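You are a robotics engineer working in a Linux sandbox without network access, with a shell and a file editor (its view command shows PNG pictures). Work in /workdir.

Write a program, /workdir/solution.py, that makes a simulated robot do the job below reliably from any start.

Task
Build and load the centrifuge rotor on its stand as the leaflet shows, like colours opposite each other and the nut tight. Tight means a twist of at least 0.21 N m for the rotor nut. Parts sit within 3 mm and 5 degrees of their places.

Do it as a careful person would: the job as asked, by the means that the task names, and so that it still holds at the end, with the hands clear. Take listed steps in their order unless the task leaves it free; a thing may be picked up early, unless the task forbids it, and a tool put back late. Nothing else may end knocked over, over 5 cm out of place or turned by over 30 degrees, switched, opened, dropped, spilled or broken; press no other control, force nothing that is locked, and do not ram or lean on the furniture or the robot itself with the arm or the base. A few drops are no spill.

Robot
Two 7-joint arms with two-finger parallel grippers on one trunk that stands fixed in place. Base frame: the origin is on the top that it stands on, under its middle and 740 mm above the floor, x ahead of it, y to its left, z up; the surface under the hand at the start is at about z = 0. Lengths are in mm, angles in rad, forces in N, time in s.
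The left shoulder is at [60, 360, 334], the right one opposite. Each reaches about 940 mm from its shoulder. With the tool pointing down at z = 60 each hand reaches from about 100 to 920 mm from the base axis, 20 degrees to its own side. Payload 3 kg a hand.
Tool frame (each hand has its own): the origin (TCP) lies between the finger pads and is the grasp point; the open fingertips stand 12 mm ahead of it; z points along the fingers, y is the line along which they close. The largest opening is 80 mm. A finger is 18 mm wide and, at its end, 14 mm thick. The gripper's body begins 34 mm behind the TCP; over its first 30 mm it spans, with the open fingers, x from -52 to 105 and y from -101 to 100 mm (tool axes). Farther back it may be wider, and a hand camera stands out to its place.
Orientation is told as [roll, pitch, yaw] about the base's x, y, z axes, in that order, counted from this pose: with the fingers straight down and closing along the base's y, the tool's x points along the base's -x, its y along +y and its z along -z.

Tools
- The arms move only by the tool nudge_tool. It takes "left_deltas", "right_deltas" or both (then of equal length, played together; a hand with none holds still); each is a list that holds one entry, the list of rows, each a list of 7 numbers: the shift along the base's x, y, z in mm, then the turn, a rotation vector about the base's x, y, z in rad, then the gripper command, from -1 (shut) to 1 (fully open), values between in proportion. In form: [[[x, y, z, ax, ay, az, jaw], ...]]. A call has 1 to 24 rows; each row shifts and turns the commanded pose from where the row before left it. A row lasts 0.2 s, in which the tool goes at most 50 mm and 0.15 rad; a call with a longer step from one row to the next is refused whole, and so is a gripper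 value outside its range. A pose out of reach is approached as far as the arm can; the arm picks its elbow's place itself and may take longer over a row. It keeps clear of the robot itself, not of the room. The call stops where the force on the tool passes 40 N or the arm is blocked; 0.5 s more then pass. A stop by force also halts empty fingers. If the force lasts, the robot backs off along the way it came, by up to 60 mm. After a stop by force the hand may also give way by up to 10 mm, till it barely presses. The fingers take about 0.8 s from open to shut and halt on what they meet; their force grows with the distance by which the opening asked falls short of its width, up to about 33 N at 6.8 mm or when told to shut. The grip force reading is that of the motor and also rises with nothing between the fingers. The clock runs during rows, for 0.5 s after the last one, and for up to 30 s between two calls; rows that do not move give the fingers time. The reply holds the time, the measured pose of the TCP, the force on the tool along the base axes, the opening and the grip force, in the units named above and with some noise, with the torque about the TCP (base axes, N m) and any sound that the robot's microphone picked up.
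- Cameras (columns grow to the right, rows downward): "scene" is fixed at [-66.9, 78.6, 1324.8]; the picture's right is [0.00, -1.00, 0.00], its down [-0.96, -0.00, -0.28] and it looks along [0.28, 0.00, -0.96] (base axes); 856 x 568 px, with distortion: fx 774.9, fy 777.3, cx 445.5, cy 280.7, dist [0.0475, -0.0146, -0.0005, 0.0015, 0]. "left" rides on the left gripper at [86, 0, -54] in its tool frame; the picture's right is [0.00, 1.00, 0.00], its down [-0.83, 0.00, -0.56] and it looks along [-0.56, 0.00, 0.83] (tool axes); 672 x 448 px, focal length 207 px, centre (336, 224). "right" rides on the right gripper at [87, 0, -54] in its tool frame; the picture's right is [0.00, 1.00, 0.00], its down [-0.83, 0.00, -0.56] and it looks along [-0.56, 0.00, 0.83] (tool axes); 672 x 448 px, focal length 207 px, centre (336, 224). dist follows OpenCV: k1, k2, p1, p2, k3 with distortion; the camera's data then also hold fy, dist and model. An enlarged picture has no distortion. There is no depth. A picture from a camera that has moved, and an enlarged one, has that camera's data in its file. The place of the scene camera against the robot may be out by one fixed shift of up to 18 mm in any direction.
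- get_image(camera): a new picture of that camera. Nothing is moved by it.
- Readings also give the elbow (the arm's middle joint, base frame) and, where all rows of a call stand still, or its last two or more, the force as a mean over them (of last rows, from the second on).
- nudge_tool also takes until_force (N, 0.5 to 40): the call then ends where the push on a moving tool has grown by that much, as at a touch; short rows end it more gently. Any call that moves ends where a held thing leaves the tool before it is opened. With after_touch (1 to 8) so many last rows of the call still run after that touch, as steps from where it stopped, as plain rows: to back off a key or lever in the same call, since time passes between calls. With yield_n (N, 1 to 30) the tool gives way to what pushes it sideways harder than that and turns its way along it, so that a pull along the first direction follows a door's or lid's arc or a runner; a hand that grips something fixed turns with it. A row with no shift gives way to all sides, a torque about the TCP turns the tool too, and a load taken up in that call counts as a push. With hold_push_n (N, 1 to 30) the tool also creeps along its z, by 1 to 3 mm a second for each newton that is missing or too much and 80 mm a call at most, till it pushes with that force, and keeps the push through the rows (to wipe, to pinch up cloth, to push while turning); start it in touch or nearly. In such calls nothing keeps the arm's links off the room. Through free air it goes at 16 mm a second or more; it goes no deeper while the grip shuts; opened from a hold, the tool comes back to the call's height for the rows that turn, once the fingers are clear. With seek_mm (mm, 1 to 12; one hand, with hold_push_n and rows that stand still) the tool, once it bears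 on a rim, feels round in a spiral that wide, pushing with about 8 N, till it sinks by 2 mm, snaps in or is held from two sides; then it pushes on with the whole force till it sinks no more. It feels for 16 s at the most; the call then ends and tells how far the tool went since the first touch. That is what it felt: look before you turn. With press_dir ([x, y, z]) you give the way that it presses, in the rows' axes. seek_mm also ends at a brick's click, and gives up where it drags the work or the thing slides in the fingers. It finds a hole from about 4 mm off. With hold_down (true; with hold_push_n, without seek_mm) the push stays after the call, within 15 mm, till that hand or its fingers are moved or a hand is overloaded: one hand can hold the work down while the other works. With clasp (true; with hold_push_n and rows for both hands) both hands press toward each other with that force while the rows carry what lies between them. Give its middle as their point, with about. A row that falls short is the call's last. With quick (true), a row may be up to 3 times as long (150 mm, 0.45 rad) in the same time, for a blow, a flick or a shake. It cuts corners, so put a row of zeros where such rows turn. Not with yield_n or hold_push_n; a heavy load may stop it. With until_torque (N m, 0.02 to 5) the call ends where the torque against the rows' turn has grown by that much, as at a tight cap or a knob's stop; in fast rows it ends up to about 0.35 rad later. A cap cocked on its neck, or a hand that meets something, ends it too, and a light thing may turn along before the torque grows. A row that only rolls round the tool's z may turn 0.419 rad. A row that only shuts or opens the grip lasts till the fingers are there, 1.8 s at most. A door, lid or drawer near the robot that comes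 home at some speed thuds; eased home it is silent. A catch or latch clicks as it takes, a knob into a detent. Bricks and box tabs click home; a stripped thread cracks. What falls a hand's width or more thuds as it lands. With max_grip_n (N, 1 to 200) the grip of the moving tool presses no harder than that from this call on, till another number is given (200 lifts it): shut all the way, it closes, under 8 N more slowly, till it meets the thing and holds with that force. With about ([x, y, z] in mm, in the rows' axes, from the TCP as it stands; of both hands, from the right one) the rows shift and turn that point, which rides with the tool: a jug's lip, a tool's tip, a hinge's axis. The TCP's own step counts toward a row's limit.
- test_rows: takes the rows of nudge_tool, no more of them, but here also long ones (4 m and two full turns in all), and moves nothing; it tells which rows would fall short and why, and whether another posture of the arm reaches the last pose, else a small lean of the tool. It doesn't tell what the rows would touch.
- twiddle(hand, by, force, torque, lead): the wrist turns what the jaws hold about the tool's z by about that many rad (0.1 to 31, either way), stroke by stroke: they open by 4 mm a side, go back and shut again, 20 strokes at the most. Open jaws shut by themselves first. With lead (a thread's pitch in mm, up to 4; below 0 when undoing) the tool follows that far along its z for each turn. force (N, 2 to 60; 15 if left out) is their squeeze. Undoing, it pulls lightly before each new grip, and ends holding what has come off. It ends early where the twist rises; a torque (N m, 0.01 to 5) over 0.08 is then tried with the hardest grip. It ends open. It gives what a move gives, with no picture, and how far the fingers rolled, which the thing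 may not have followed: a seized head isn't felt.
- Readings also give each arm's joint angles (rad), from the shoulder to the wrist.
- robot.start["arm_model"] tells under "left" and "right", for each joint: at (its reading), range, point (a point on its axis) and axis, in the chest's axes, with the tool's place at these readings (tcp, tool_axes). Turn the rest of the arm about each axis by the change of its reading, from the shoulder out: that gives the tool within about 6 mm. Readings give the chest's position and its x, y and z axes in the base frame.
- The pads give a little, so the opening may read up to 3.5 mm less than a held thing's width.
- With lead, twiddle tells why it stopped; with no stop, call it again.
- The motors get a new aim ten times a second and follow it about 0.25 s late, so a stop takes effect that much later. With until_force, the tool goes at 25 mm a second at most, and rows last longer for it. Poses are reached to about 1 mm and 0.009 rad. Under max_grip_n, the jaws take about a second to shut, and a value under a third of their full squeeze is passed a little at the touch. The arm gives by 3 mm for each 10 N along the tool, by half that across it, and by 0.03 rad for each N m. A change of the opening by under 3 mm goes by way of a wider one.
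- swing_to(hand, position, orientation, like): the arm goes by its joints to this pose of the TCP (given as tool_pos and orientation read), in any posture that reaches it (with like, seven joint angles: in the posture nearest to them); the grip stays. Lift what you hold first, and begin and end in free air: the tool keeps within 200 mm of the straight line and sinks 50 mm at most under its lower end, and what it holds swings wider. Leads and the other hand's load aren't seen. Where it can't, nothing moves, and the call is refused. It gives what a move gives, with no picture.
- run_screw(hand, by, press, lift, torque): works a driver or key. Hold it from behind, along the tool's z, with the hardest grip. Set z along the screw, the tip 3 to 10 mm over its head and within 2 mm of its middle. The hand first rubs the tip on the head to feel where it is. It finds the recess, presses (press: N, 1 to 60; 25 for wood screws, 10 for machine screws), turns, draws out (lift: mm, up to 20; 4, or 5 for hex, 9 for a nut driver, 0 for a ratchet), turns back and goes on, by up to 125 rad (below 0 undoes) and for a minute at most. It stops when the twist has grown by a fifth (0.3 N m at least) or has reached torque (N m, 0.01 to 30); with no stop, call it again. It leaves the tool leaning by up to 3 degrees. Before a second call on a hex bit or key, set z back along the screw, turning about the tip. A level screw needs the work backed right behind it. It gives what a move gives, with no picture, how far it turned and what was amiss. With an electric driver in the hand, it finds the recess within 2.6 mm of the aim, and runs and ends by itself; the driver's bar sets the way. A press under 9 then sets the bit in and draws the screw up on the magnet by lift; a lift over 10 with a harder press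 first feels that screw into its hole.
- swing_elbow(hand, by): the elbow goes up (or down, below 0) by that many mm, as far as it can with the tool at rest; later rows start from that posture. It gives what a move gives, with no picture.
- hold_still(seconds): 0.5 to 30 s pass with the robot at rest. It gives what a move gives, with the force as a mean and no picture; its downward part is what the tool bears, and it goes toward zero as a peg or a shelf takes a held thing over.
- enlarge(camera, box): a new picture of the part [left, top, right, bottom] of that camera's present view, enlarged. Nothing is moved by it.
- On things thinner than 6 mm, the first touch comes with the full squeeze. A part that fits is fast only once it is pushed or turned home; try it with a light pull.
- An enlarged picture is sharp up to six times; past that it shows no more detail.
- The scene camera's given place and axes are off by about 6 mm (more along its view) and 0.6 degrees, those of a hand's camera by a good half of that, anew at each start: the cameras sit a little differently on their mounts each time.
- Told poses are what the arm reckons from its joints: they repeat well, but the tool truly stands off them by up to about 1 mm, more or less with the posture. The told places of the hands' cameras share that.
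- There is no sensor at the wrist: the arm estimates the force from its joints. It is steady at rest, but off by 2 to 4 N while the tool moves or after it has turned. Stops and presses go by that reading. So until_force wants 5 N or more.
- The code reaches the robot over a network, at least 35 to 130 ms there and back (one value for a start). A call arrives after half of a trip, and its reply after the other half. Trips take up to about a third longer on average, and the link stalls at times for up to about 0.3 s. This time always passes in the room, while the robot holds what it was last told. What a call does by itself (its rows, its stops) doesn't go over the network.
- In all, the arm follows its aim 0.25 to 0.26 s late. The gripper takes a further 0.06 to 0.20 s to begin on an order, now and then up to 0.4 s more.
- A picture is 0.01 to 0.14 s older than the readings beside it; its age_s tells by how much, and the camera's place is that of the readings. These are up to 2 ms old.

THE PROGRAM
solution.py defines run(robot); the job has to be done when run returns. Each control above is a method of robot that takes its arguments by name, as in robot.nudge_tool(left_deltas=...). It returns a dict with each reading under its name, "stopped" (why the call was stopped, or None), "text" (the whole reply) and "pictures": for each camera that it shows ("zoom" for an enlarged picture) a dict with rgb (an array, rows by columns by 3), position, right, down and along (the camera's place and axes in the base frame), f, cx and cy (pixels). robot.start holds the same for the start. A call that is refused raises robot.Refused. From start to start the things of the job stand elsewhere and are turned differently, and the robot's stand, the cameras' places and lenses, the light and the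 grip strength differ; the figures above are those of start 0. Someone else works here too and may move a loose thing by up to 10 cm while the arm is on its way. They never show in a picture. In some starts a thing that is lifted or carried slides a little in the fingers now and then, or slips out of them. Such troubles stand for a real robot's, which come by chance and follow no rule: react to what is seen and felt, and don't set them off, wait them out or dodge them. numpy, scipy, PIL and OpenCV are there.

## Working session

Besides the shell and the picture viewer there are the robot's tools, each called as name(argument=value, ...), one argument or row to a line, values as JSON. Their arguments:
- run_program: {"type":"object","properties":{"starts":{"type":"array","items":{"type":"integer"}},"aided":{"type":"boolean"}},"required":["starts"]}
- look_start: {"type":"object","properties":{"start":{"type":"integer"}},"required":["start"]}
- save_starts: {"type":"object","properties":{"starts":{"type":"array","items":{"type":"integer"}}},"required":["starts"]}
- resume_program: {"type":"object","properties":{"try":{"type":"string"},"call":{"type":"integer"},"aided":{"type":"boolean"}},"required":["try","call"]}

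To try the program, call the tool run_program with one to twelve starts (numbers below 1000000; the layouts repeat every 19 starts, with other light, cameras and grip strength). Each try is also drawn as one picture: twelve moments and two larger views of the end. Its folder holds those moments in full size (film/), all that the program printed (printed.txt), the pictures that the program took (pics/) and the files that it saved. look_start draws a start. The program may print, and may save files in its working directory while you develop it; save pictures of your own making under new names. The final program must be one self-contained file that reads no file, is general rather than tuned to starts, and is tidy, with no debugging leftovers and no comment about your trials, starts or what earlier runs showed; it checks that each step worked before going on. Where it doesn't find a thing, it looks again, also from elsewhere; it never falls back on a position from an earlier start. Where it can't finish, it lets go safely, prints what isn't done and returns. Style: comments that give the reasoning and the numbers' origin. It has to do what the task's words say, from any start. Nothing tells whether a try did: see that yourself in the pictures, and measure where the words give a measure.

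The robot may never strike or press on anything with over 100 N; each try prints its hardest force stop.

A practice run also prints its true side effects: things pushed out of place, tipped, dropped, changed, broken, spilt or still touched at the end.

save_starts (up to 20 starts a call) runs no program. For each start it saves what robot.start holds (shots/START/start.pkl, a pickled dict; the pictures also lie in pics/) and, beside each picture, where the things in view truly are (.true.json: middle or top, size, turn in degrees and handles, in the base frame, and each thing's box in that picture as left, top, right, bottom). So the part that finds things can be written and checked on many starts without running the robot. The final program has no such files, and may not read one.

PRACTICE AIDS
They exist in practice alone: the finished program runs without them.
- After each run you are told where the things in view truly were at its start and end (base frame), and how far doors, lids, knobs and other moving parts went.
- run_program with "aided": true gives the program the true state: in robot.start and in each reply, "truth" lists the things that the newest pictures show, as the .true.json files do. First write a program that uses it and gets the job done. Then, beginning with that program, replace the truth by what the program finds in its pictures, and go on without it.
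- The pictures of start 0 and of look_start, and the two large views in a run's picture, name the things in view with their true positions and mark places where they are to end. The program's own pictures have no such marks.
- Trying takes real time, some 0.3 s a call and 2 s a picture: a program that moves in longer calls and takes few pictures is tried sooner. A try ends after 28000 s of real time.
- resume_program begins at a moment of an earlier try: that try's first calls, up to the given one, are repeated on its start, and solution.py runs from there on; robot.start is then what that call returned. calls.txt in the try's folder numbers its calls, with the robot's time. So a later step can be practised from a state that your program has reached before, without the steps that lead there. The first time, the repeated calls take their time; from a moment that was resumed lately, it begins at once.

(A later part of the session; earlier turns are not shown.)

View /workdir/v/m2.jpg

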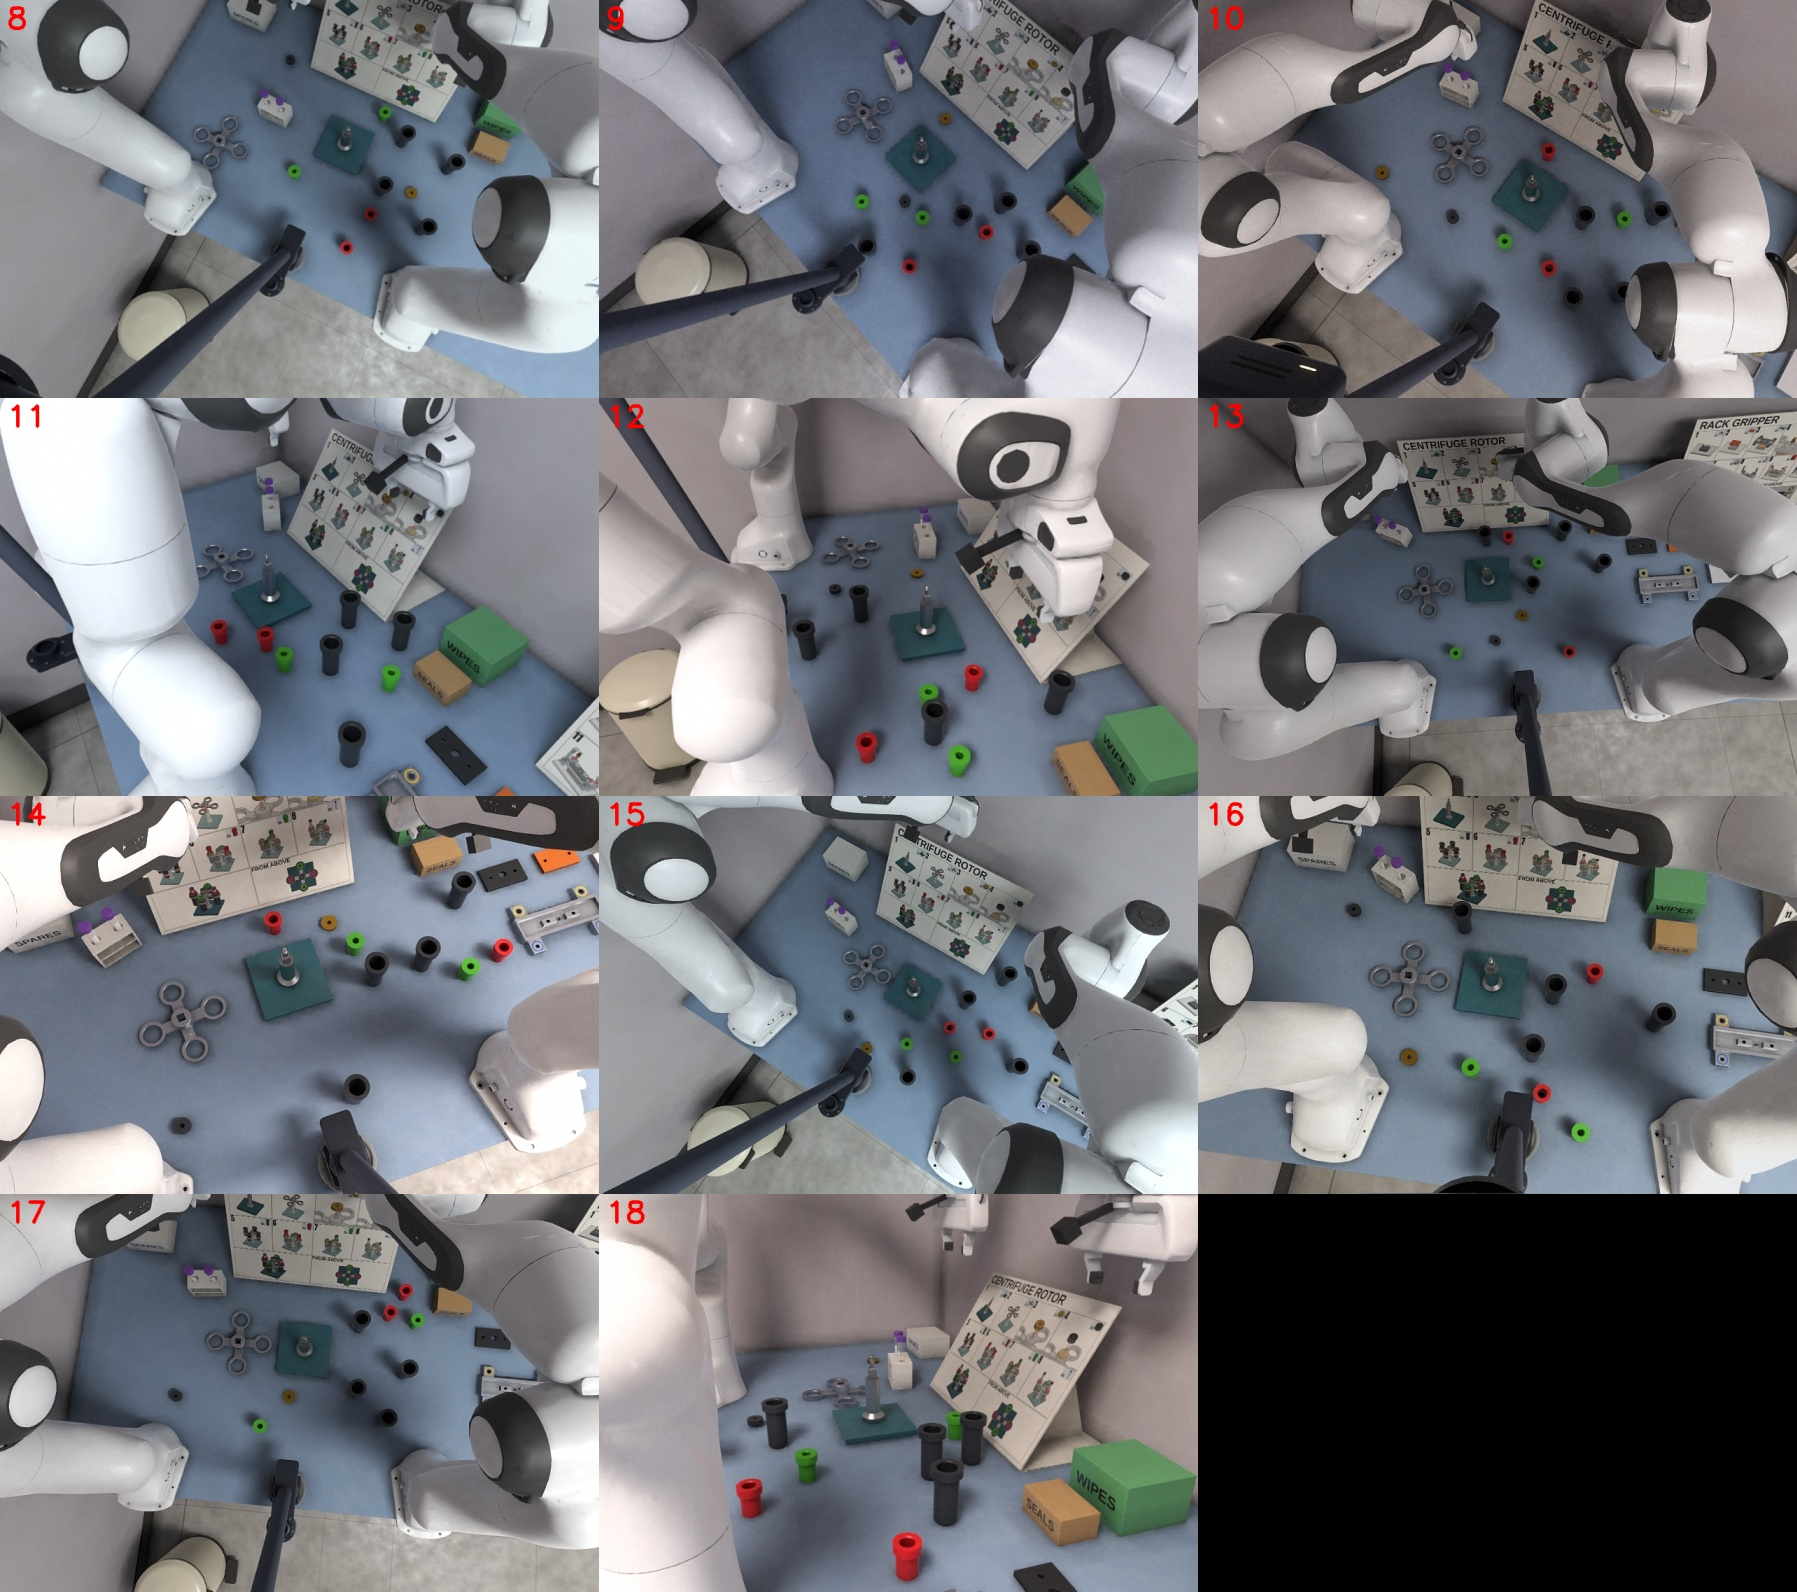

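```bash
cd /workdir; cat > solution.py <<'EOF'
import numpy as np, os, sys
def run(robot):
    print(os.getcwd(), sys.version, [m for m in dir(robot) if not m.startswith('_')])
    p=robot.start['pictures']['scene']
    if p['position'][1] < -500:
        for box in [[310,230,480,400],[190,230,330,320],[270,350,450,520],[330,180,420,290],[190,330,280,400],[300,270,400,330]]:
            r=robot.enlarge(camera='scene',box=box)
            print({k:v for k,v in r['pictures']['zoom'].items() if k!='rgb'}, r['pictures']['zoom']['rgb'].shape)
    else:
        r=robot.nudge_tool(right_deltas=[[[0,-40,10,0,0,0,1]]*6])
        print(r['text'], r['pictures'].keys())
        for box in [[350,20,570,240],[355,50,470,130],[450,60,565,150],[350,110,465,190],[440,130,555,230]]:
            r=robot.enlarge(camera='scene',box=box)
EOF
```

```text
(no output)
```

run_program(
  starts=[2,5],
)

```text
start 2: the program ran to its end; ended at 3 s after 6 calls; force stops 0; side effects: none; picture: runs/003_start2/film.png
truly, at the start (base frame, mm): rotor yoke middle [364.0, 285.0, 14.0], turned -93.0 degrees; clamp washer middle [208.0, 220.0, 4.0], turned 56.0 degrees; rotor bucket middle [220.0, 54.0, 43.0], turned -122.0 degrees; tube adapter middle [182.0, -93.0, 23.0], turned 56.0 degrees; rotor bucket middle [174.0, -183.0, 43.0], turned 119.0 degrees; tube adapter middle [433.0, -205.0, 23.0], turned 89.0 degrees; rotor bucket middle [298.0, -297.0, 43.0], turned 118.0 degrees; tube adapter middle [472.0, -136.0, 23.0], turned 107.0 degrees; rotor bucket middle [356.0, -159.0, 43.0], turned -98.0 degrees; tube adapter middle [318.0, -88.0, 23.0], turned -83.0 degrees; purple-capped tube middle [420.0, 412.0, 64.0], turned -95.0 degrees; purple-capped tube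 middle [423.0, 460.0, 64.0], turned -95.0 degrees; rotor nut middle [287.0, 419.0, 8.0], turned 34.0 degrees; carton of seals middle [530.0, -295.0, 20.0], turned -90.0 degrees; leaflet middle [616.0, 99.0, 133.0], turned -92.0 degrees; carton of wipes middle [645.0, -290.0, 38.0], turned -90.0 degrees
truly, at the end (base frame, mm): rotor yoke middle [364.0, 285.0, 14.0], turned -93.0 degrees; clamp washer middle [208.0, 220.0, 4.0], turned 56.0 degrees; rotor bucket middle [220.0, 54.0, 43.0], turned -122.0 degrees; tube adapter middle [182.0, -93.0, 23.0], turned 56.0 degrees; rotor bucket middle [174.0, -183.0, 43.0], turned 119.0 degrees; tube adapter middle [433.0, -205.0, 23.0], turned 89.0 degrees; rotor bucket middle [298.0, -297.0, 43.0], turned 118.0 degrees; tube adapter middle [472.0, -136.0, 23.0], turned 107.0 degrees; rotor bucket middle [356.0, -159.0, 43.0], turned -98.0 degrees; tube adapter middle [318.0, -88.0, 23.0], turned -83.0 degrees; purple-capped tube middle [420.0, 412.0, 64.0], turned -95.0 degrees; purple-capped tube middle [423.0, 460.0, 64.0], turned -95.0 degrees; rotor nut middle [287.0, 419.0, 8.0], turned 34.0 degrees; carton of seals middle [530.0, -295.0, 20.0], turned -90.0 degrees; carton of wipes middle [645.0, -290.0, 38.0], turned -90.0 degrees; tube stand middle [421.0, 436.0, 33.0], turned -95.0 degrees
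/workdir/runs/003_start2 3.13.15 (main, Aug  5 2026, 12:25:43) [GCC 15.3.0] ['Refused', 'start']
time: 2.6
left_tool_pos: [519.7, 410.8, 332.7]
left_orientation: [0.0, 0.0, 0.0]
left_ft_force: [-0.3, 0.6, -0.4]
left_moment: [0.0, -0.08, -0.03]
left_gripper_width: 80.1
left_grasp_force: 0.0
left_joint angles: [-0.113, -0.253, 0.003, 2.347, 0.0, 1.047, -0.11]
left_elbow: [60.9, 360.1, 660.9]
right_tool_pos: [514.8, -362.0, 315.6]
right_orientation: [0.0, 0.0, 0.0]
right_ft_force: [0.0, 2.0, 0.1]
right_moment: [-0.08, -0.12, 0.04]
right_gripper_width: 80.1
right_grasp_force: 0.1
right_joint angles: [0.176, -0.262, -0.173, 2.4, -0.052, 1.002, 0.038]
right_elbow: [58.8, -375.0, 660.0]
right joints allow a turn about the tool's z of: [2.094, -4.363]
chest position: [-0.1, -0.1, 334.1]
chest axes: [[1.0, 0.0, 0.0], [0.0, 1.0, 0.0], [0.0, 0.0, 1.0]] dict_keys([])

start 5: the program ran to its end; ended at 1 s after 6 calls; force stops 0; side effects: none; picture: runs/003_start5/film.png
truly, at the start (base frame, mm): rotor yoke middle [233.0, 341.0, 14.0], turned 17.0 degrees; clamp washer middle [363.0, 183.0, 4.0], turned 68.0 degrees; rotor bucket middle [233.0, -201.0, 43.0], turned -10.0 degrees; tube adapter middle [314.0, -269.0, 23.0], turned -98.0 degrees; rotor bucket middle [489.0, -16.0, 43.0], turned 55.0 degrees; tube adapter middle [390.0, -152.0, 23.0], turned -102.0 degrees; rotor bucket middle [468.0, -177.0, 43.0], turned 172.0 degrees; tube adapter middle [246.0, -270.0, 23.0], turned 132.0 degrees; rotor bucket middle [359.0, -398.0, 43.0], turned -129.0 degrees; tube adapter middle [276.0, 124.0, 23.0], turned 126.0 degrees; purple-capped tube middle [413.0, 267.0, 64.0], turned -102.0 degrees; purple-capped tube middle [422.0, 313.0, 64.0],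 turned -102.0 degrees; rotor nut middle [161.0, 13.0, 8.0], turned 65.0 degrees; tube stand middle [418.0, 290.0, 33.0], turned -102.0 degrees; carton of wipes middle [645.0, -390.0, 38.0], turned -90.0 degrees; leaflet middle [642.0, -5.0, 133.0], turned -89.0 degrees
truly, at the end (base frame, mm): rotor yoke middle [233.0, 341.0, 14.0], turned 17.0 degrees; clamp washer middle [363.0, 183.0, 4.0], turned 68.0 degrees; rotor bucket middle [233.0, -201.0, 43.0], turned -10.0 degrees; tube adapter middle [314.0, -269.0, 23.0], turned -98.0 degrees; rotor bucket middle [489.0, -16.0, 43.0], turned 55.0 degrees; tube adapter middle [390.0, -152.0, 23.0], turned -102.0 degrees; rotor bucket middle [468.0, -177.0, 43.0], turned 172.0 degrees; tube adapter middle [246.0, -270.0, 23.0], turned 132.0 degrees; rotor bucket middle [359.0, -398.0, 43.0], turned -129.0 degrees; tube adapter middle [276.0, 124.0, 23.0], turned 126.0 degrees; purple-capped tube middle [413.0, 267.0, 64.0], turned -102.0 degrees; purple-capped tube middle [422.0, 313.0, 64.0], turned -102.0 degrees; rotor nut middle [161.0, 13.0, 8.0], turned 65.0 degrees; tube stand middle [418.0, 290.0, 33.0], turned -102.0 degrees; carton of wipes middle [645.0, -390.0, 38.0], turned -90.0 degrees; leaflet middle [642.0, -5.0, 133.0], turned -89.0 degrees
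/workdir/runs/003_start5 3.13.15 (main, Aug  5 2026, 12:25:43) [GCC 15.3.0] ['Refused', 'start']
{'position': array([ 146.8, -871.8,  430.1]), 'right': array([ 0.9448, -0.3278,  0.    ]), 'down': array([-0.1158, -0.3336, -0.9356]), 'along': array([ 0.3067,  0.8839, -0.3531]), 'f': 2597.0, 'cx': 597.2, 'cy': 169.5, 'age_s': 0.095} (569, 856, 3)
{'position': array([ 146.8, -871.8,  430.1]), 'right': array([ 0.9448, -0.3278,  0.    ]), 'down': array([-0.1158, -0.3336, -0.9356]), 'along': array([ 0.3067,  0.8839, -0.3531]), 'f': 4757.3, 'cx': 1565.9, 'cy': 319.1, 'age_s': 0.095} (569, 856, 3)
{'position': array([ 146.8, -871.8,  430.1]), 'right': array([ 0.9448, -0.3278,  0.    ]), 'down': array([-0.1158, -0.3336, -0.9356]), 'along': array([ 0.3067,  0.8839, -0.3531]), 'f': 2607.1, 'cx': 715.6, 'cy': -232.5, 'age_s': 0.095} (569, 856, 3)
{'position': array([ 146.8, -871.8,  430.1]), 'right': array([ 0.9448, -0.3278,  0.    ]), 'down': array([-0.1158, -0.3336, -0.9356]), 'along': array([ 0.3067,  0.8839, -0.3531]), 'f': 4012.6, 'cx': 793.4, 'cy': 520.1, 'age_s': 0.106} (569, 856, 3)
{'position': array([ 146.8, -871.8,  430.1]), 'right': array([ 0.9448, -0.3278,  0.    ]), 'down': array([-0.1158, -0.3336, -0.9356]), 'along': array([ 0.3067,  0.8839, -0.3531]), 'f': 6315.7, 'cx': 2141.9, 'cy': -400.4, 'age_s': 0.092} (569, 856, 3)
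{'position': array([ 146.8, -871.8,  430.1]), 'right': array([ 0.9448, -0.3278,  0.    ]), 'down': array([-0.1158, -0.3336, -0.9356]), 'along': array([ 0.3067,  0.8839, -0.3531]), 'f': 6629.7, 'cx': 1245.7, 'cy': 119.3, 'age_s': 0.102} (569, 856, 3)
```

```bash
cd /workdir; ls -R runs/003_start2 runs/003_start5 | head -80; cat runs/003_start2/calls.txt; cat > mont.py <<'EOF'
import sys, cv2, numpy as np
def mont(files,out,cols=2,scale=1.0,label=True):
    ims=[]
    for f in files:
        im=cv2.imread(f) if isinstance(f,str) else f
        if scale!=1: im=cv2.resize(im,None,fx=scale,fy=scale,interpolation=cv2.INTER_AREA if scale<1 else cv2.INTER_CUBIC)
        if label and isinstance(f,str): cv2.putText(im,f.split('/')[-1][:-4],(4,14),0,0.5,(0,255,255),1)
        ims.append(im)
    h=max(i.shape[0] for i in ims); w=max(i.shape[1] for i in ims)
    rows=(len(ims)+cols-1)//cols
    M=np.zeros((rows*h,cols*w,3),np.uint8)
    for k,i in enumerate(ims):
        M[k//cols*h:k//cols*h+i.shape[0],k%cols*w:k%cols*w+i.shape[1]]=i
    cv2.imwrite(out,M)
if __name__=='__main__':
    mont(sys.argv[4:],sys.argv[1],int(sys.argv[2]),float(sys.argv[3]))
EOF
python3 mont.py v/a.jpg 2 1 $(ls runs/003_start2/pics/*zoom*.png | tail -4); python3 mont.py v/b.jpg 2 1 runs/003_start5/pics/*zoom*.png
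```

```text
runs/003_start2:
calls.txt
film
film.png
pics
printed.txt
solution.py

runs/003_start2/film:
00_0s.png
01_0s.png
02_0s.png
03_0s.png
04_0s.png
05_0s.png
06_3s.png
07_3s.png
08_3s.png
09_3s.png
10_3s.png
11_3s.png

runs/003_start2/pics:
000_left.json
000_left.png
000_right.json
000_right.png
000_scene.json
000_scene.png
002_zoom.json
002_zoom.png
003_zoom.json
003_zoom.png
004_zoom.json
004_zoom.png
005_zoom.json
005_zoom.png
006_zoom.json
006_zoom.png

runs/003_start5:
calls.txt
film
film.png
pics
printed.txt
solution.py

runs/003_start5/film:
00_0s.png
01_0s.png
02_0s.png
03_0s.png
04_0s.png
05_0s.png
06_1s.png
07_1s.png
08_1s.png
09_1s.png
10_1s.png
11_1s.png

runs/003_start5/pics:
000_left.json
000_left.png
000_right.json
000_right.png
000_scene.json
000_scene.png
001_zoom.json
001_zoom.png
002_zoom.json
002_zoom.png
003_zoom.json
003_zoom.png
004_zoom.json
004_zoom.png
005_zoom.json
005_zoom.png
006_zoom.json
1 2.6 s nudge_tool
2 2.7 s enlarge
3 2.8 s enlarge
4 2.9 s enlarge
5 3.1 s enlarge
6 3.2 s enlarge
```

View /workdir/v/a.jpg

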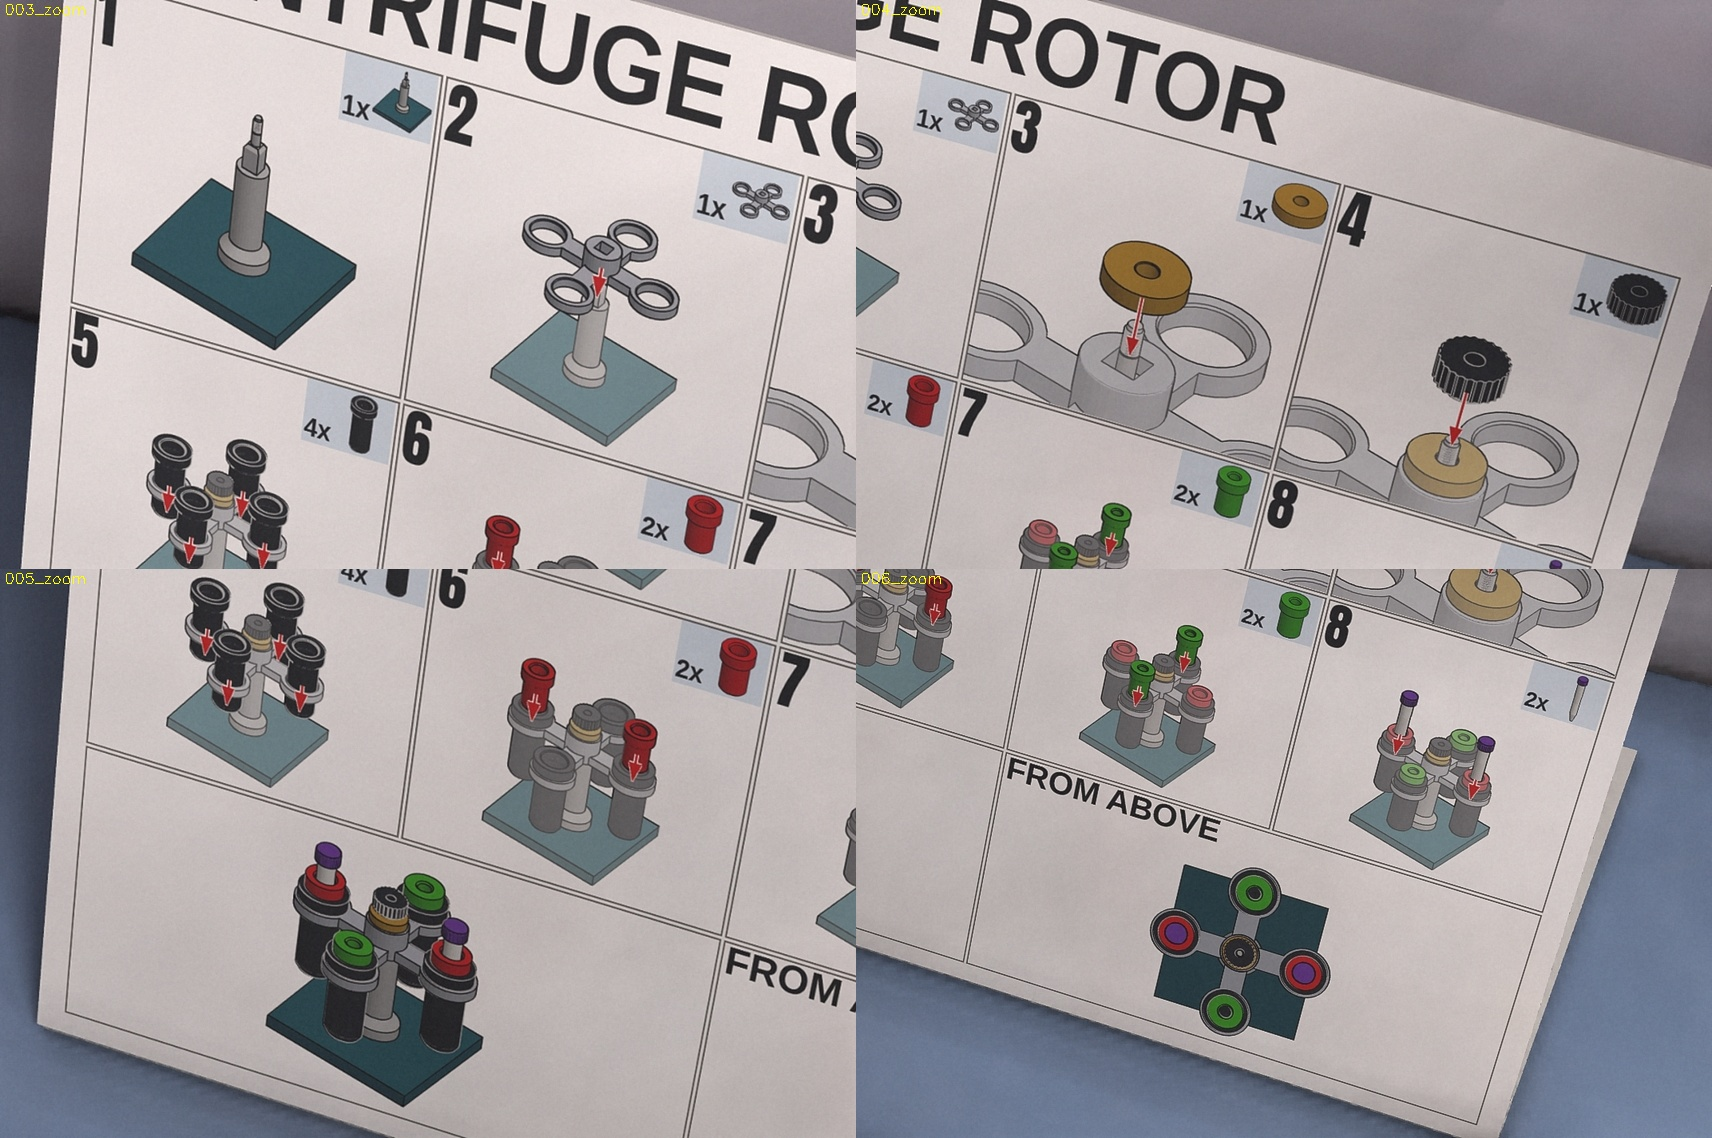

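View /workdir/v/b.jpg

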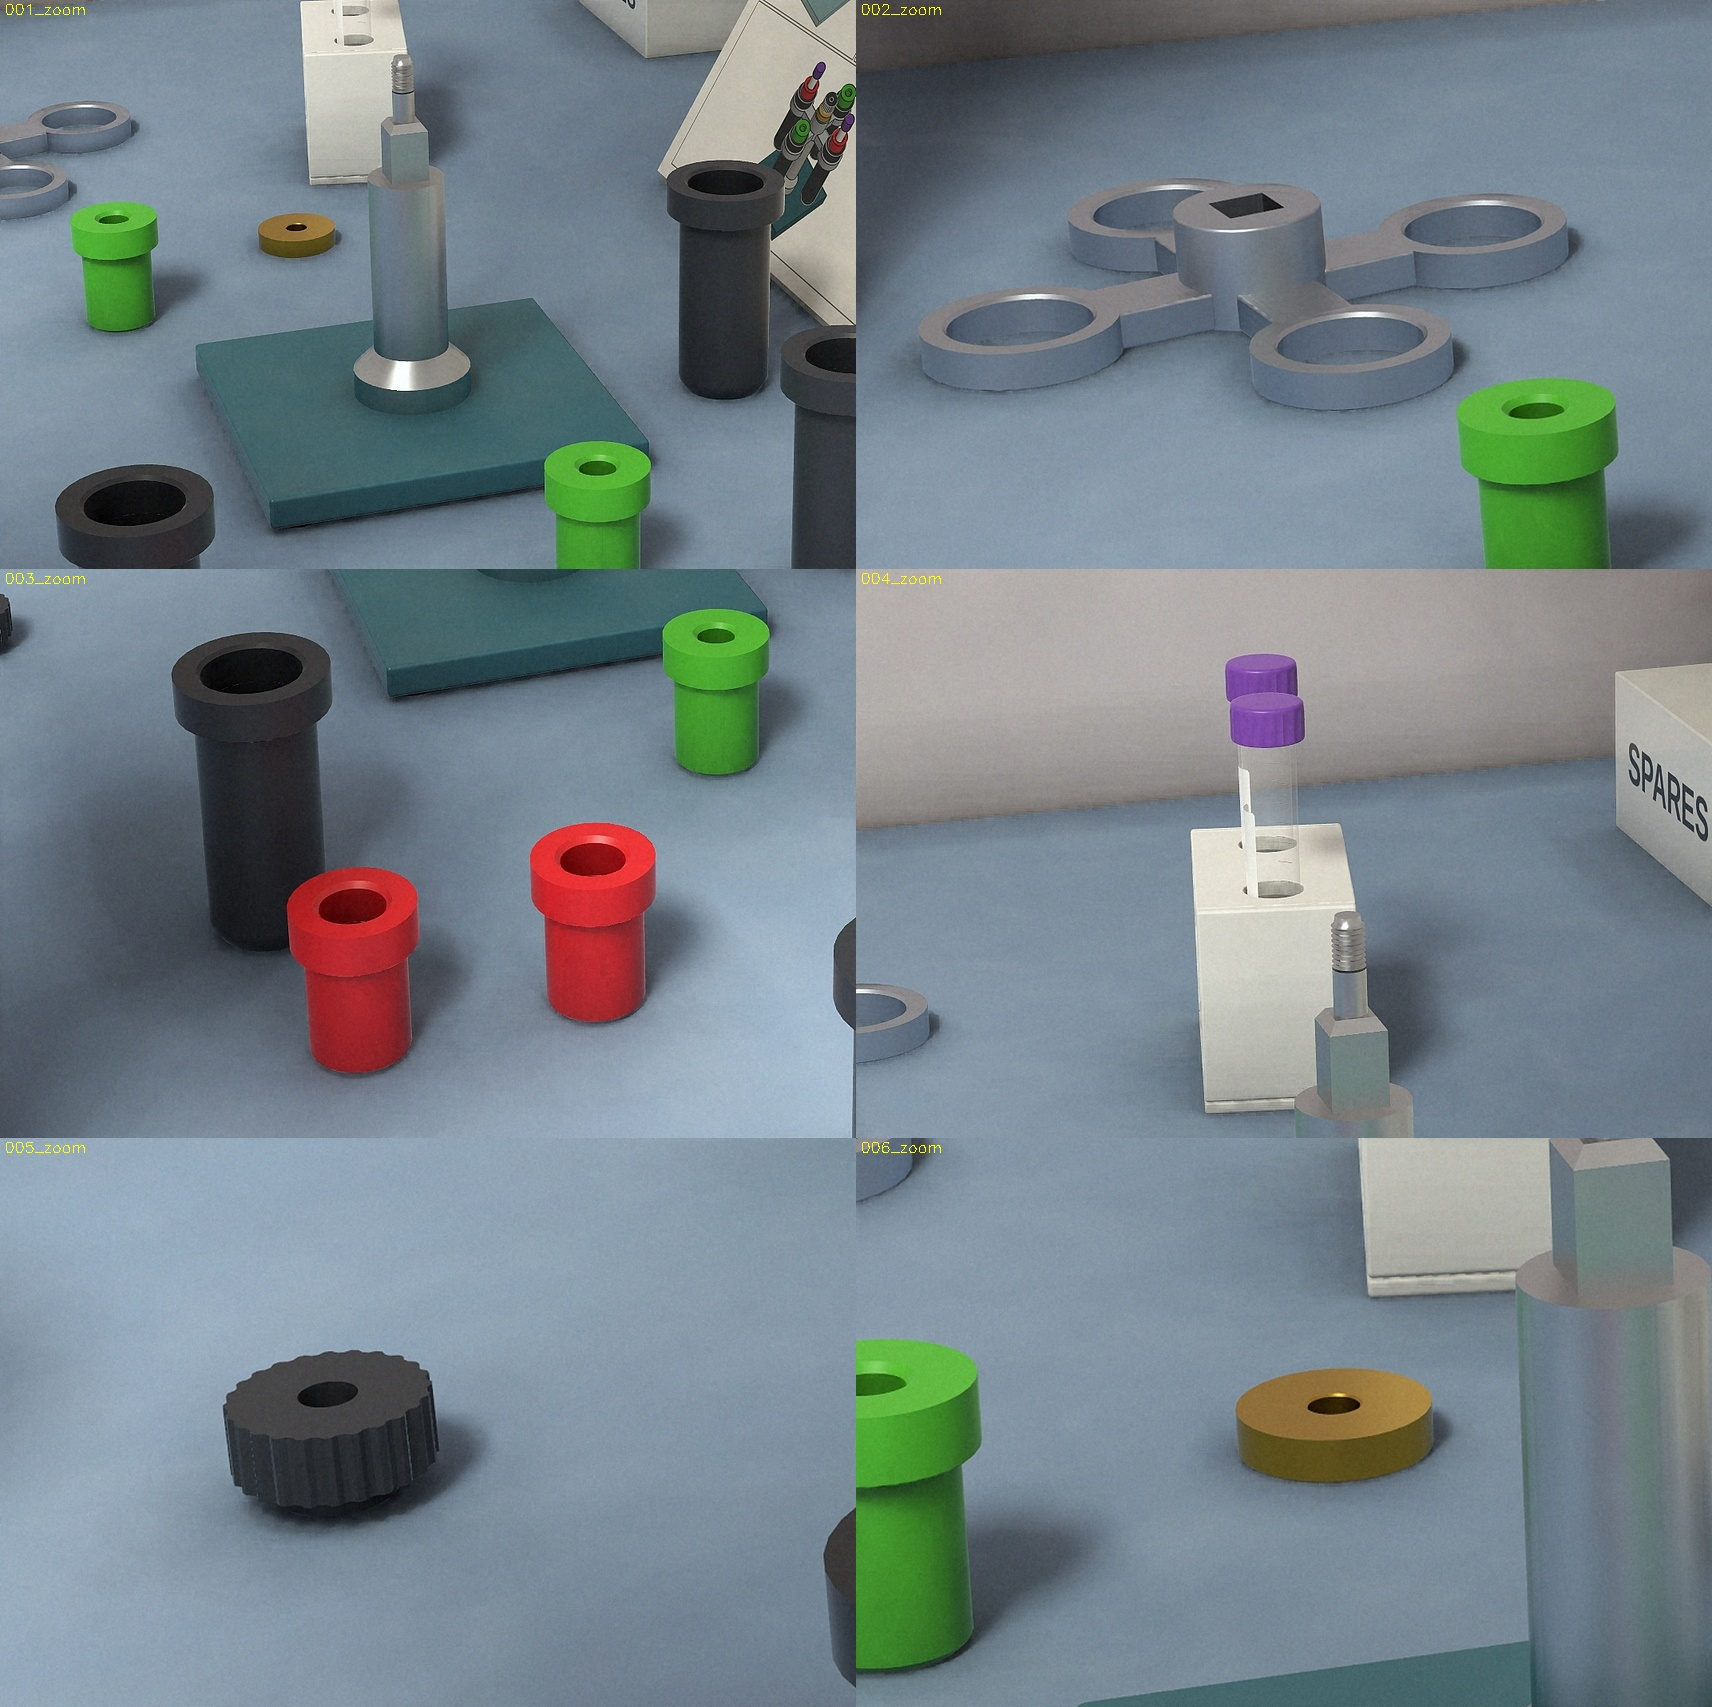

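```bash
cd /workdir; python3 -c "
import pickle
for s in range(19):
    d=pickle.load(open(f'shots/{s}/start.pkl','rb'))
    print(s,[(c,p['f'],p['cx'],p['cy'],p['rgb'].shape[:2],'dist' in p) for c,p in d['pictures'].items() if c!='scene'], d['chest position'])
"
mkdir -p dev; cat > dev/x.py <<'EOF'
import numpy as np, cv2, pickle
from scipy.spatial.transform import Rotation as Rot
R0=np.diag([-1.,1,-1])
def Rz(a): return Rot.from_rotvec([0,0,a]).as_matrix()
def down(yaw,pitch=0): return Rz(yaw)@Rot.from_rotvec([0,pitch,0]).as_matrix()@R0
class Arm:
    def __init__(s,robot,name):
        s.robot=robot; s.name=name; s.take(robot.start); s.jaw=s.width/40-1
    def take(s,r):
        n=s.name; s.r=r
        s.p=np.array(r[n+'_tool_pos'],float); s.R=Rot.from_euler('xyz',r[n+'_orientation']).as_matrix()@R0
        s.f=np.array(r[n+'_ft_force']); s.m=np.array(r[n+'_moment']); s.width=r[n+'_gripper_width']; s.q=r[n+'_joint angles']
        return r
    def rows(s,rows,**k):
        return s.take(s.robot.nudge_tool(**{s.name+'_deltas':[[[float(v) for v in r] for r in rows]]},**k))
    def go(s,p,R=None,step=40,turn=0.14,still=0,**k):
        d=np.array(p,float)-s.p; w=np.zeros(3) if R is None else Rot.from_matrix(R@s.R.T).as_rotvec()
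        n=max(1,int(np.ceil(max(np.linalg.norm(d)/step,np.linalg.norm(w)/turn))))
        rows=[[*(d/n),*(w/n),s.jaw]]*n+[[0]*6+[s.jaw]]*still
        while rows:
            r=s.rows(rows[:24],**k); rows=rows[24:]
            if r['stopped']: print('STOP',r['stopped']); break
        return r
    def grip(s,w,**k):
        s.jaw=float(np.clip(w/40-1,-1,1)); return s.rows([[0]*6+[s.jaw]],**k)
    def st(s,t=''):
        print(t,s.name,'t',s.r['time'],s.p,s.r[s.name+'_orientation'],'F',s.f,'M',s.m,'w',s.width,s.r[s.name+'_grasp_force'])
    def pic(s):
        r=s.take(s.robot.get_image(camera=s.name)); return r['pictures'][s.name]
    def zoom(s,P,rad):
        c=s.p+s.R@[86,0,-54]; ax=s.R@np.array([[0,1,0],[-.827,0,-.562],[-.562,0,.827]]).T
        q=(np.array(P)-c)@ax; f=s.robot.start['pictures'][s.name]['f']; u=336+f*q[0]/q[2]; v=224+f*q[1]/q[2]; h=max(rad*f/q[2],38); 
        u=np.clip(u,1.5*h,672-1.5*h); v=np.clip(v,h,448-h)
        r=s.take(s.robot.enlarge(camera=s.name,box=[int(u-1.5*h),int(v-h),int(u+1.5*h),int(v+h)])); return r['pictures']['zoom']
EOF
cat > solution.py <<'EOF'
import sys; sys.path.insert(0,'/workdir/dev')
from x import *
def run(robot):
    L=Arm(robot,'left'); R=Arm(robot,'right')
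    print([t['name'] for t in robot.start['truth']] if isinstance(robot.start['truth'],list) else robot.start['truth'])
    R.go([250,-250,330],down(0)); R.st(); R.rows([[0]*6+[1]]); R.st('still'); R.rows([[0]*6+[1]]*5); R.st('still'); 
    for i in range(2): R.go([250,-250,330],down(0)); R.st('again')
    for i in range(4): R.rows([[0.2,0,0,0,0,0,1]]); R.st('+0.2')
    R.pic()
    L.go([250,250,330],down(0)); L.st(); L.pic()
    R.go([400,-400,330],down(0))
    S=np.array([355,90,0])
    for yaw,z in [(0,200),(-0.8,200),(-1.6,200),(-2.4,200),(0.8,200),(0,200),(0,260),(0,170)]:
        r=L.go(S+[0,0,z],down(yaw),still=1); L.st(); print(L.q, [l for l in r['text'].split('\n') if 'allow' in l])
        L.zoom(S+[0,0,50],110)
        if z==170 or yaw==-1.6: L.zoom(S+[0,0,120],30)
    L.go(S+[0,0,300]); 
    L.go([350,100,300],down(-2.8)); L.pic()
    robot.get_image(camera='scene')
EOF
```

```text
0 [('right', 207.2, 336.0, 224.0, (448, 672), False), ('left', 207.2, 336.0, 224.0, (448, 672), False)] [0.1, 0.0, 333.9]
1 [('right', 207.2, 336.0, 224.0, (448, 672), False), ('left', 207.2, 336.0, 224.0, (448, 672), False)] [0.2, -0.1, 334.0]
2 [('right', 207.2, 336.0, 224.0, (448, 672), False), ('left', 207.2, 336.0, 224.0, (448, 672), False)] [-0.1, -0.1, 334.1]
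3 [('right', 207.2, 336.0, 224.0, (448, 672), False), ('left', 207.2, 336.0, 224.0, (448, 672), False)] [0.0, -0.1, 334.0]
4 [('right', 207.2, 336.0, 224.0, (448, 672), False), ('left', 207.2, 336.0, 224.0, (448, 672), False)] [0.1, 0.1, 333.9]
5 [('right', 207.2, 336.0, 224.0, (448, 672), False), ('left', 207.2, 336.0, 224.0, (448, 672), False)] [-0.2, 0.0, 334.1]
6 [('right', 207.2, 336.0, 224.0, (448, 672), False), ('left', 207.2, 336.0, 224.0, (448, 672), False)] [0.0, 0.2, 333.9]
7 [('right', 207.2, 336.0, 224.0, (448, 672), False), ('left', 207.2, 336.0, 224.0, (448, 672), False)] [-0.0, -0.0, 334.1]
8 [('right', 207.2, 336.0, 224.0, (448, 672), False), ('left', 207.2, 336.0, 224.0, (448, 672), False)] [-0.1, 0.1, 334.1]
9 [('right', 207.2, 336.0, 224.0, (448, 672), False), ('left', 207.2, 336.0, 224.0, (448, 672), False)] [-0.1, 0.1, 333.9]
10 [('right', 207.2, 336.0, 224.0, (448, 672), False), ('left', 207.2, 336.0, 224.0, (448, 672), False)] [0.1, -0.2, 334.0]
11 [('right', 207.2, 336.0, 224.0, (448, 672), False), ('left', 207.2, 336.0, 224.0, (448, 672), False)] [-0.0, 0.2, 334.0]
12 [('right', 207.2, 336.0, 224.0, (448, 672), False), ('left', 207.2, 336.0, 224.0, (448, 672), False)] [-0.0, -0.0, 334.0]
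13 [('right', 207.2, 336.0, 224.0, (448, 672), False), ('left', 207.2, 336.0, 224.0, (448, 672), False)] [-0.0, 0.1, 334.0]
14 [('right', 207.2, 336.0, 224.0, (448, 672), False), ('left', 207.2, 336.0, 224.0, (448, 672), False)] [0.1, -0.1, 333.9]
15 [('right', 207.2, 336.0, 224.0, (448, 672), False), ('left', 207.2, 336.0, 224.0, (448, 672), False)] [0.1, -0.1, 334.1]
16 [('right', 207.2, 336.0, 224.0, (448, 672), False), ('left', 207.2, 336.0, 224.0, (448, 672), False)] [-0.0, 0.0, 334.1]
17 [('right', 207.2, 336.0, 224.0, (448, 672), False), ('left', 207.2, 336.0, 224.0, (448, 672), False)] [-0.1, -0.0, 333.8]
18 [('right', 207.2, 336.0, 224.0, (448, 672), False), ('left', 207.2, 336.0, 224.0, (448, 672), False)] [0.0, -0.1, 334.0]
```

run_program(
  starts=[0],
  aided=true,
)

```text
start 0: the program crashed; ended at 9 s after 10 calls; force stops 0; side effects: none; picture: runs/004_start0/film.png
truly, at the start (base frame, mm): rotor yoke middle [301.0, 298.0, 14.0], turned -114.0 degrees; clamp washer middle [525.0, 400.0, 4.0], turned -90.0 degrees; rotor bucket middle [402.0, -32.0, 43.0], turned -156.0 degrees; tube adapter middle [284.0, -57.0, 23.0], turned 170.0 degrees; rotor bucket middle [436.0, -189.0, 43.0], turned 171.0 degrees; tube adapter middle [158.0, -174.0, 23.0], turned -143.0 degrees; rotor bucket middle [520.0, -190.0, 43.0], turned -103.0 degrees; tube adapter middle [492.0, 7.0, 23.0], turned -15.0 degrees; rotor bucket middle [129.0, -62.0, 43.0], turned -133.0 degrees; tube adapter middle [250.0, 15.0, 23.0], turned 54.0 degrees; purple-capped tube middle [482.0, 286.0, 64.0], turned -74.0 degrees; purple-capped tube middle [468.0, 332.0, 64.0], turned -74.0 degrees; rotor nut middle [476.0, 180.0, 8.0], turned 93.0 degrees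; leaflet middle [638.0, 100.0, 133.0], turned -92.0 degrees; tube stand middle [475.0, 309.0, 33.0], turned -74.0 degrees; carton of seals middle [530.0, -295.0, 20.0], turned -90.0 degrees
truly, at the end (base frame, mm): rotor yoke middle [301.0, 298.0, 14.0], turned -114.0 degrees; clamp washer middle [525.0, 400.0, 4.0], turned -90.0 degrees; rotor bucket middle [402.0, -32.0, 43.0], turned -156.0 degrees; tube adapter middle [284.0, -57.0, 23.0], turned 170.0 degrees; rotor bucket middle [436.0, -189.0, 43.0], turned 171.0 degrees; tube adapter middle [158.0, -174.0, 23.0], turned -143.0 degrees; rotor bucket middle [520.0, -190.0, 43.0], turned -103.0 degrees; tube adapter middle [492.0, 7.0, 23.0], turned -15.0 degrees; rotor bucket middle [129.0, -62.0, 43.0], turned -133.0 degrees; tube adapter middle [250.0, 15.0, 23.0], turned 54.0 degrees; purple-capped tube middle [482.0, 286.0, 64.0], turned -74.0 degrees; purple-capped tube middle [468.0, 332.0, 64.0], turned -74.0 degrees; rotor nut middle [476.0, 180.0, 8.0], turned 93.0 degrees; leaflet middle [638.0, 100.0, 133.0], turned -92.0 degrees; tube stand middle [475.0, 309.0, 33.0], turned -74.0 degrees; carton of spares middle [645.0, 540.0, 30.0], turned -90.0 degrees
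['rotor yoke', 'clamp washer', 'rotor bucket', 'tube adapter', 'rotor bucket', 'tube adapter', 'rotor bucket', 'tube adapter', 'rotor bucket', 'tube adapter', 'purple-capped tube', 'purple-capped tube', 'rotor nut', 'leaflet', 'tube stand', 'carton of seals']
 right t 2.2 [ 250.  -250.7  329.4] [0.003, -0.005, 0.0] F [ 1.1 -0.5  0.4] M [ 0.12  0.06 -0.11] w 79.9 0.1
still right t 2.9 [ 250.4 -250.5  329.7] [0.0, 0.0, 0.0] F [ 0.6 -0.3  0.1] M [ 0.13  0.11 -0.13] w 79.9 0.0
still right t 4.5 [ 250.4 -250.5  329.8] [0.0, 0.0, 0.0] F [ 0.5 -0.5  0. ] M [ 0.14  0.1  -0.09] w 79.9 0.1
again right t 5.2 [ 249.3 -249.8  329.6] [0.0, 0.0, 0.0] F [ 0.4 -0.8  0. ] M [ 0.19  0.05 -0.15] w 79.9 0.0
again right t 6.0 [ 250.4 -250.6  330.7] [0.0, 0.0, 0.0] F [ 0.  -1.1  0.3] M [0.11 0.09 0.13] w 79.9 0.1
+0.2 right t 6.8 [ 250.3 -250.6  330.7] [0.0, 0.0, 0.0] F [ 0.1 -1.2  0.3] M [0.11 0.11 0.13] w 79.9 0.0
+0.2 right t 7.5 [ 250.3 -250.6  330.7] [0.0, 0.0, 0.0] F [ 0.  -1.1  0.3] M [0.06 0.13 0.11] w 79.9 0.1
+0.2 right t 8.3 [ 250.3 -250.6  330.7] [0.0, 0.0, 0.0] F [ 0.  -1.1  0.4] M [0.07 0.08 0.14] w 79.9 0.0
+0.2 right t 9.0 [ 250.3 -250.6  330.7] [0.0, 0.0, 0.0] F [ 0.  -1.1  0.4] M [0.06 0.1  0.09] w 79.9 0.1
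Traceback (most recent call last):
  File "solution.py", line 9, in run
    R.pic()
    ~~~~~^^
  File "/workdir/dev/x.py", line 29, in pic
    r=s.take(s.robot.get_image(camera=s.name)); return r['pictures'][s.name]
  File "/workdir/dev/x.py", line 11, in take
    s.p=np.array(r[n+'_tool_pos'],float); s.R=Rot.from_euler('xyz',r[n+'_orientation']).as_matrix()@R0
                 ~^^^^^^^^^^^^^^^
KeyError: 'right_tool_pos'
```

```bash
cd /workdir; sed -i "s/r=s.take(s.robot.get_image(camera=s.name)); return/r=s.robot.get_image(camera=s.name); return/; s/r=s.take(s.robot.enlarge(\(.*\)\])); return/r=s.robot.enlarge(\1]); return/" dev/x.py; tail -3 dev/x.py
cat > solution.py <<'EOF'
import sys; sys.path.insert(0,'/workdir/dev')
from x import *
def run(robot):
    L=Arm(robot,'left'); R=Arm(robot,'right')
    R.go([250,-250,330],down(0),still=2); R.st()
    o=[]
    for d in [[0.3,0,0]]*8+[[-0.3,0,0]]*8+[[0,.5,0]]*6+[[0,-.5,0]]*6+[[0,1,0]]*3+[[0,-1,0]]*3+[[0,0,-1]]*3+[[0,0,1]]*3: 
        R.rows([d+[0,0,0,1]]); print(d,R.p,R.f)
    r=robot.get_image(camera='right'); print(r['text'], r.keys())
    L.go([250,250,330],down(0)); L.st(); L.pic()
    R.go([400,-400,330],down(0))
    S=np.array([355,90,0])
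    for yaw,z in [(0,200),(-0.8,200),(-1.6,200),(-2.4,200),(0.8,200),(0,200),(0,260),(0,170)]:
        r=L.go(S+[0,0,z],down(yaw),still=2); L.st(); print(L.q, [l for l in r['text'].split('\n') if 'allow' in l])
        L.zoom(S+[0,0,50],110)
        if z==170 or yaw==-1.6: L.zoom(S+[0,0,120],30)
    L.go(S+[0,0,300]); 
    L.go([350,100,300],down(-2.8)); L.pic()
    robot.get_image(camera='scene')
EOF
```

```text
        q=(np.array(P)-c)@ax; f=s.robot.start['pictures'][s.name]['f']; u=336+f*q[0]/q[2]; v=224+f*q[1]/q[2]; h=max(rad*f/q[2],38); 
        u=np.clip(u,1.5*h,672-1.5*h); v=np.clip(v,h,448-h)
        r=s.robot.enlarge(camera=s.name,box=[int(u-1.5*h),int(v-h),int(u+1.5*h),int(v+h)]); return r['pictures']['zoom']
```

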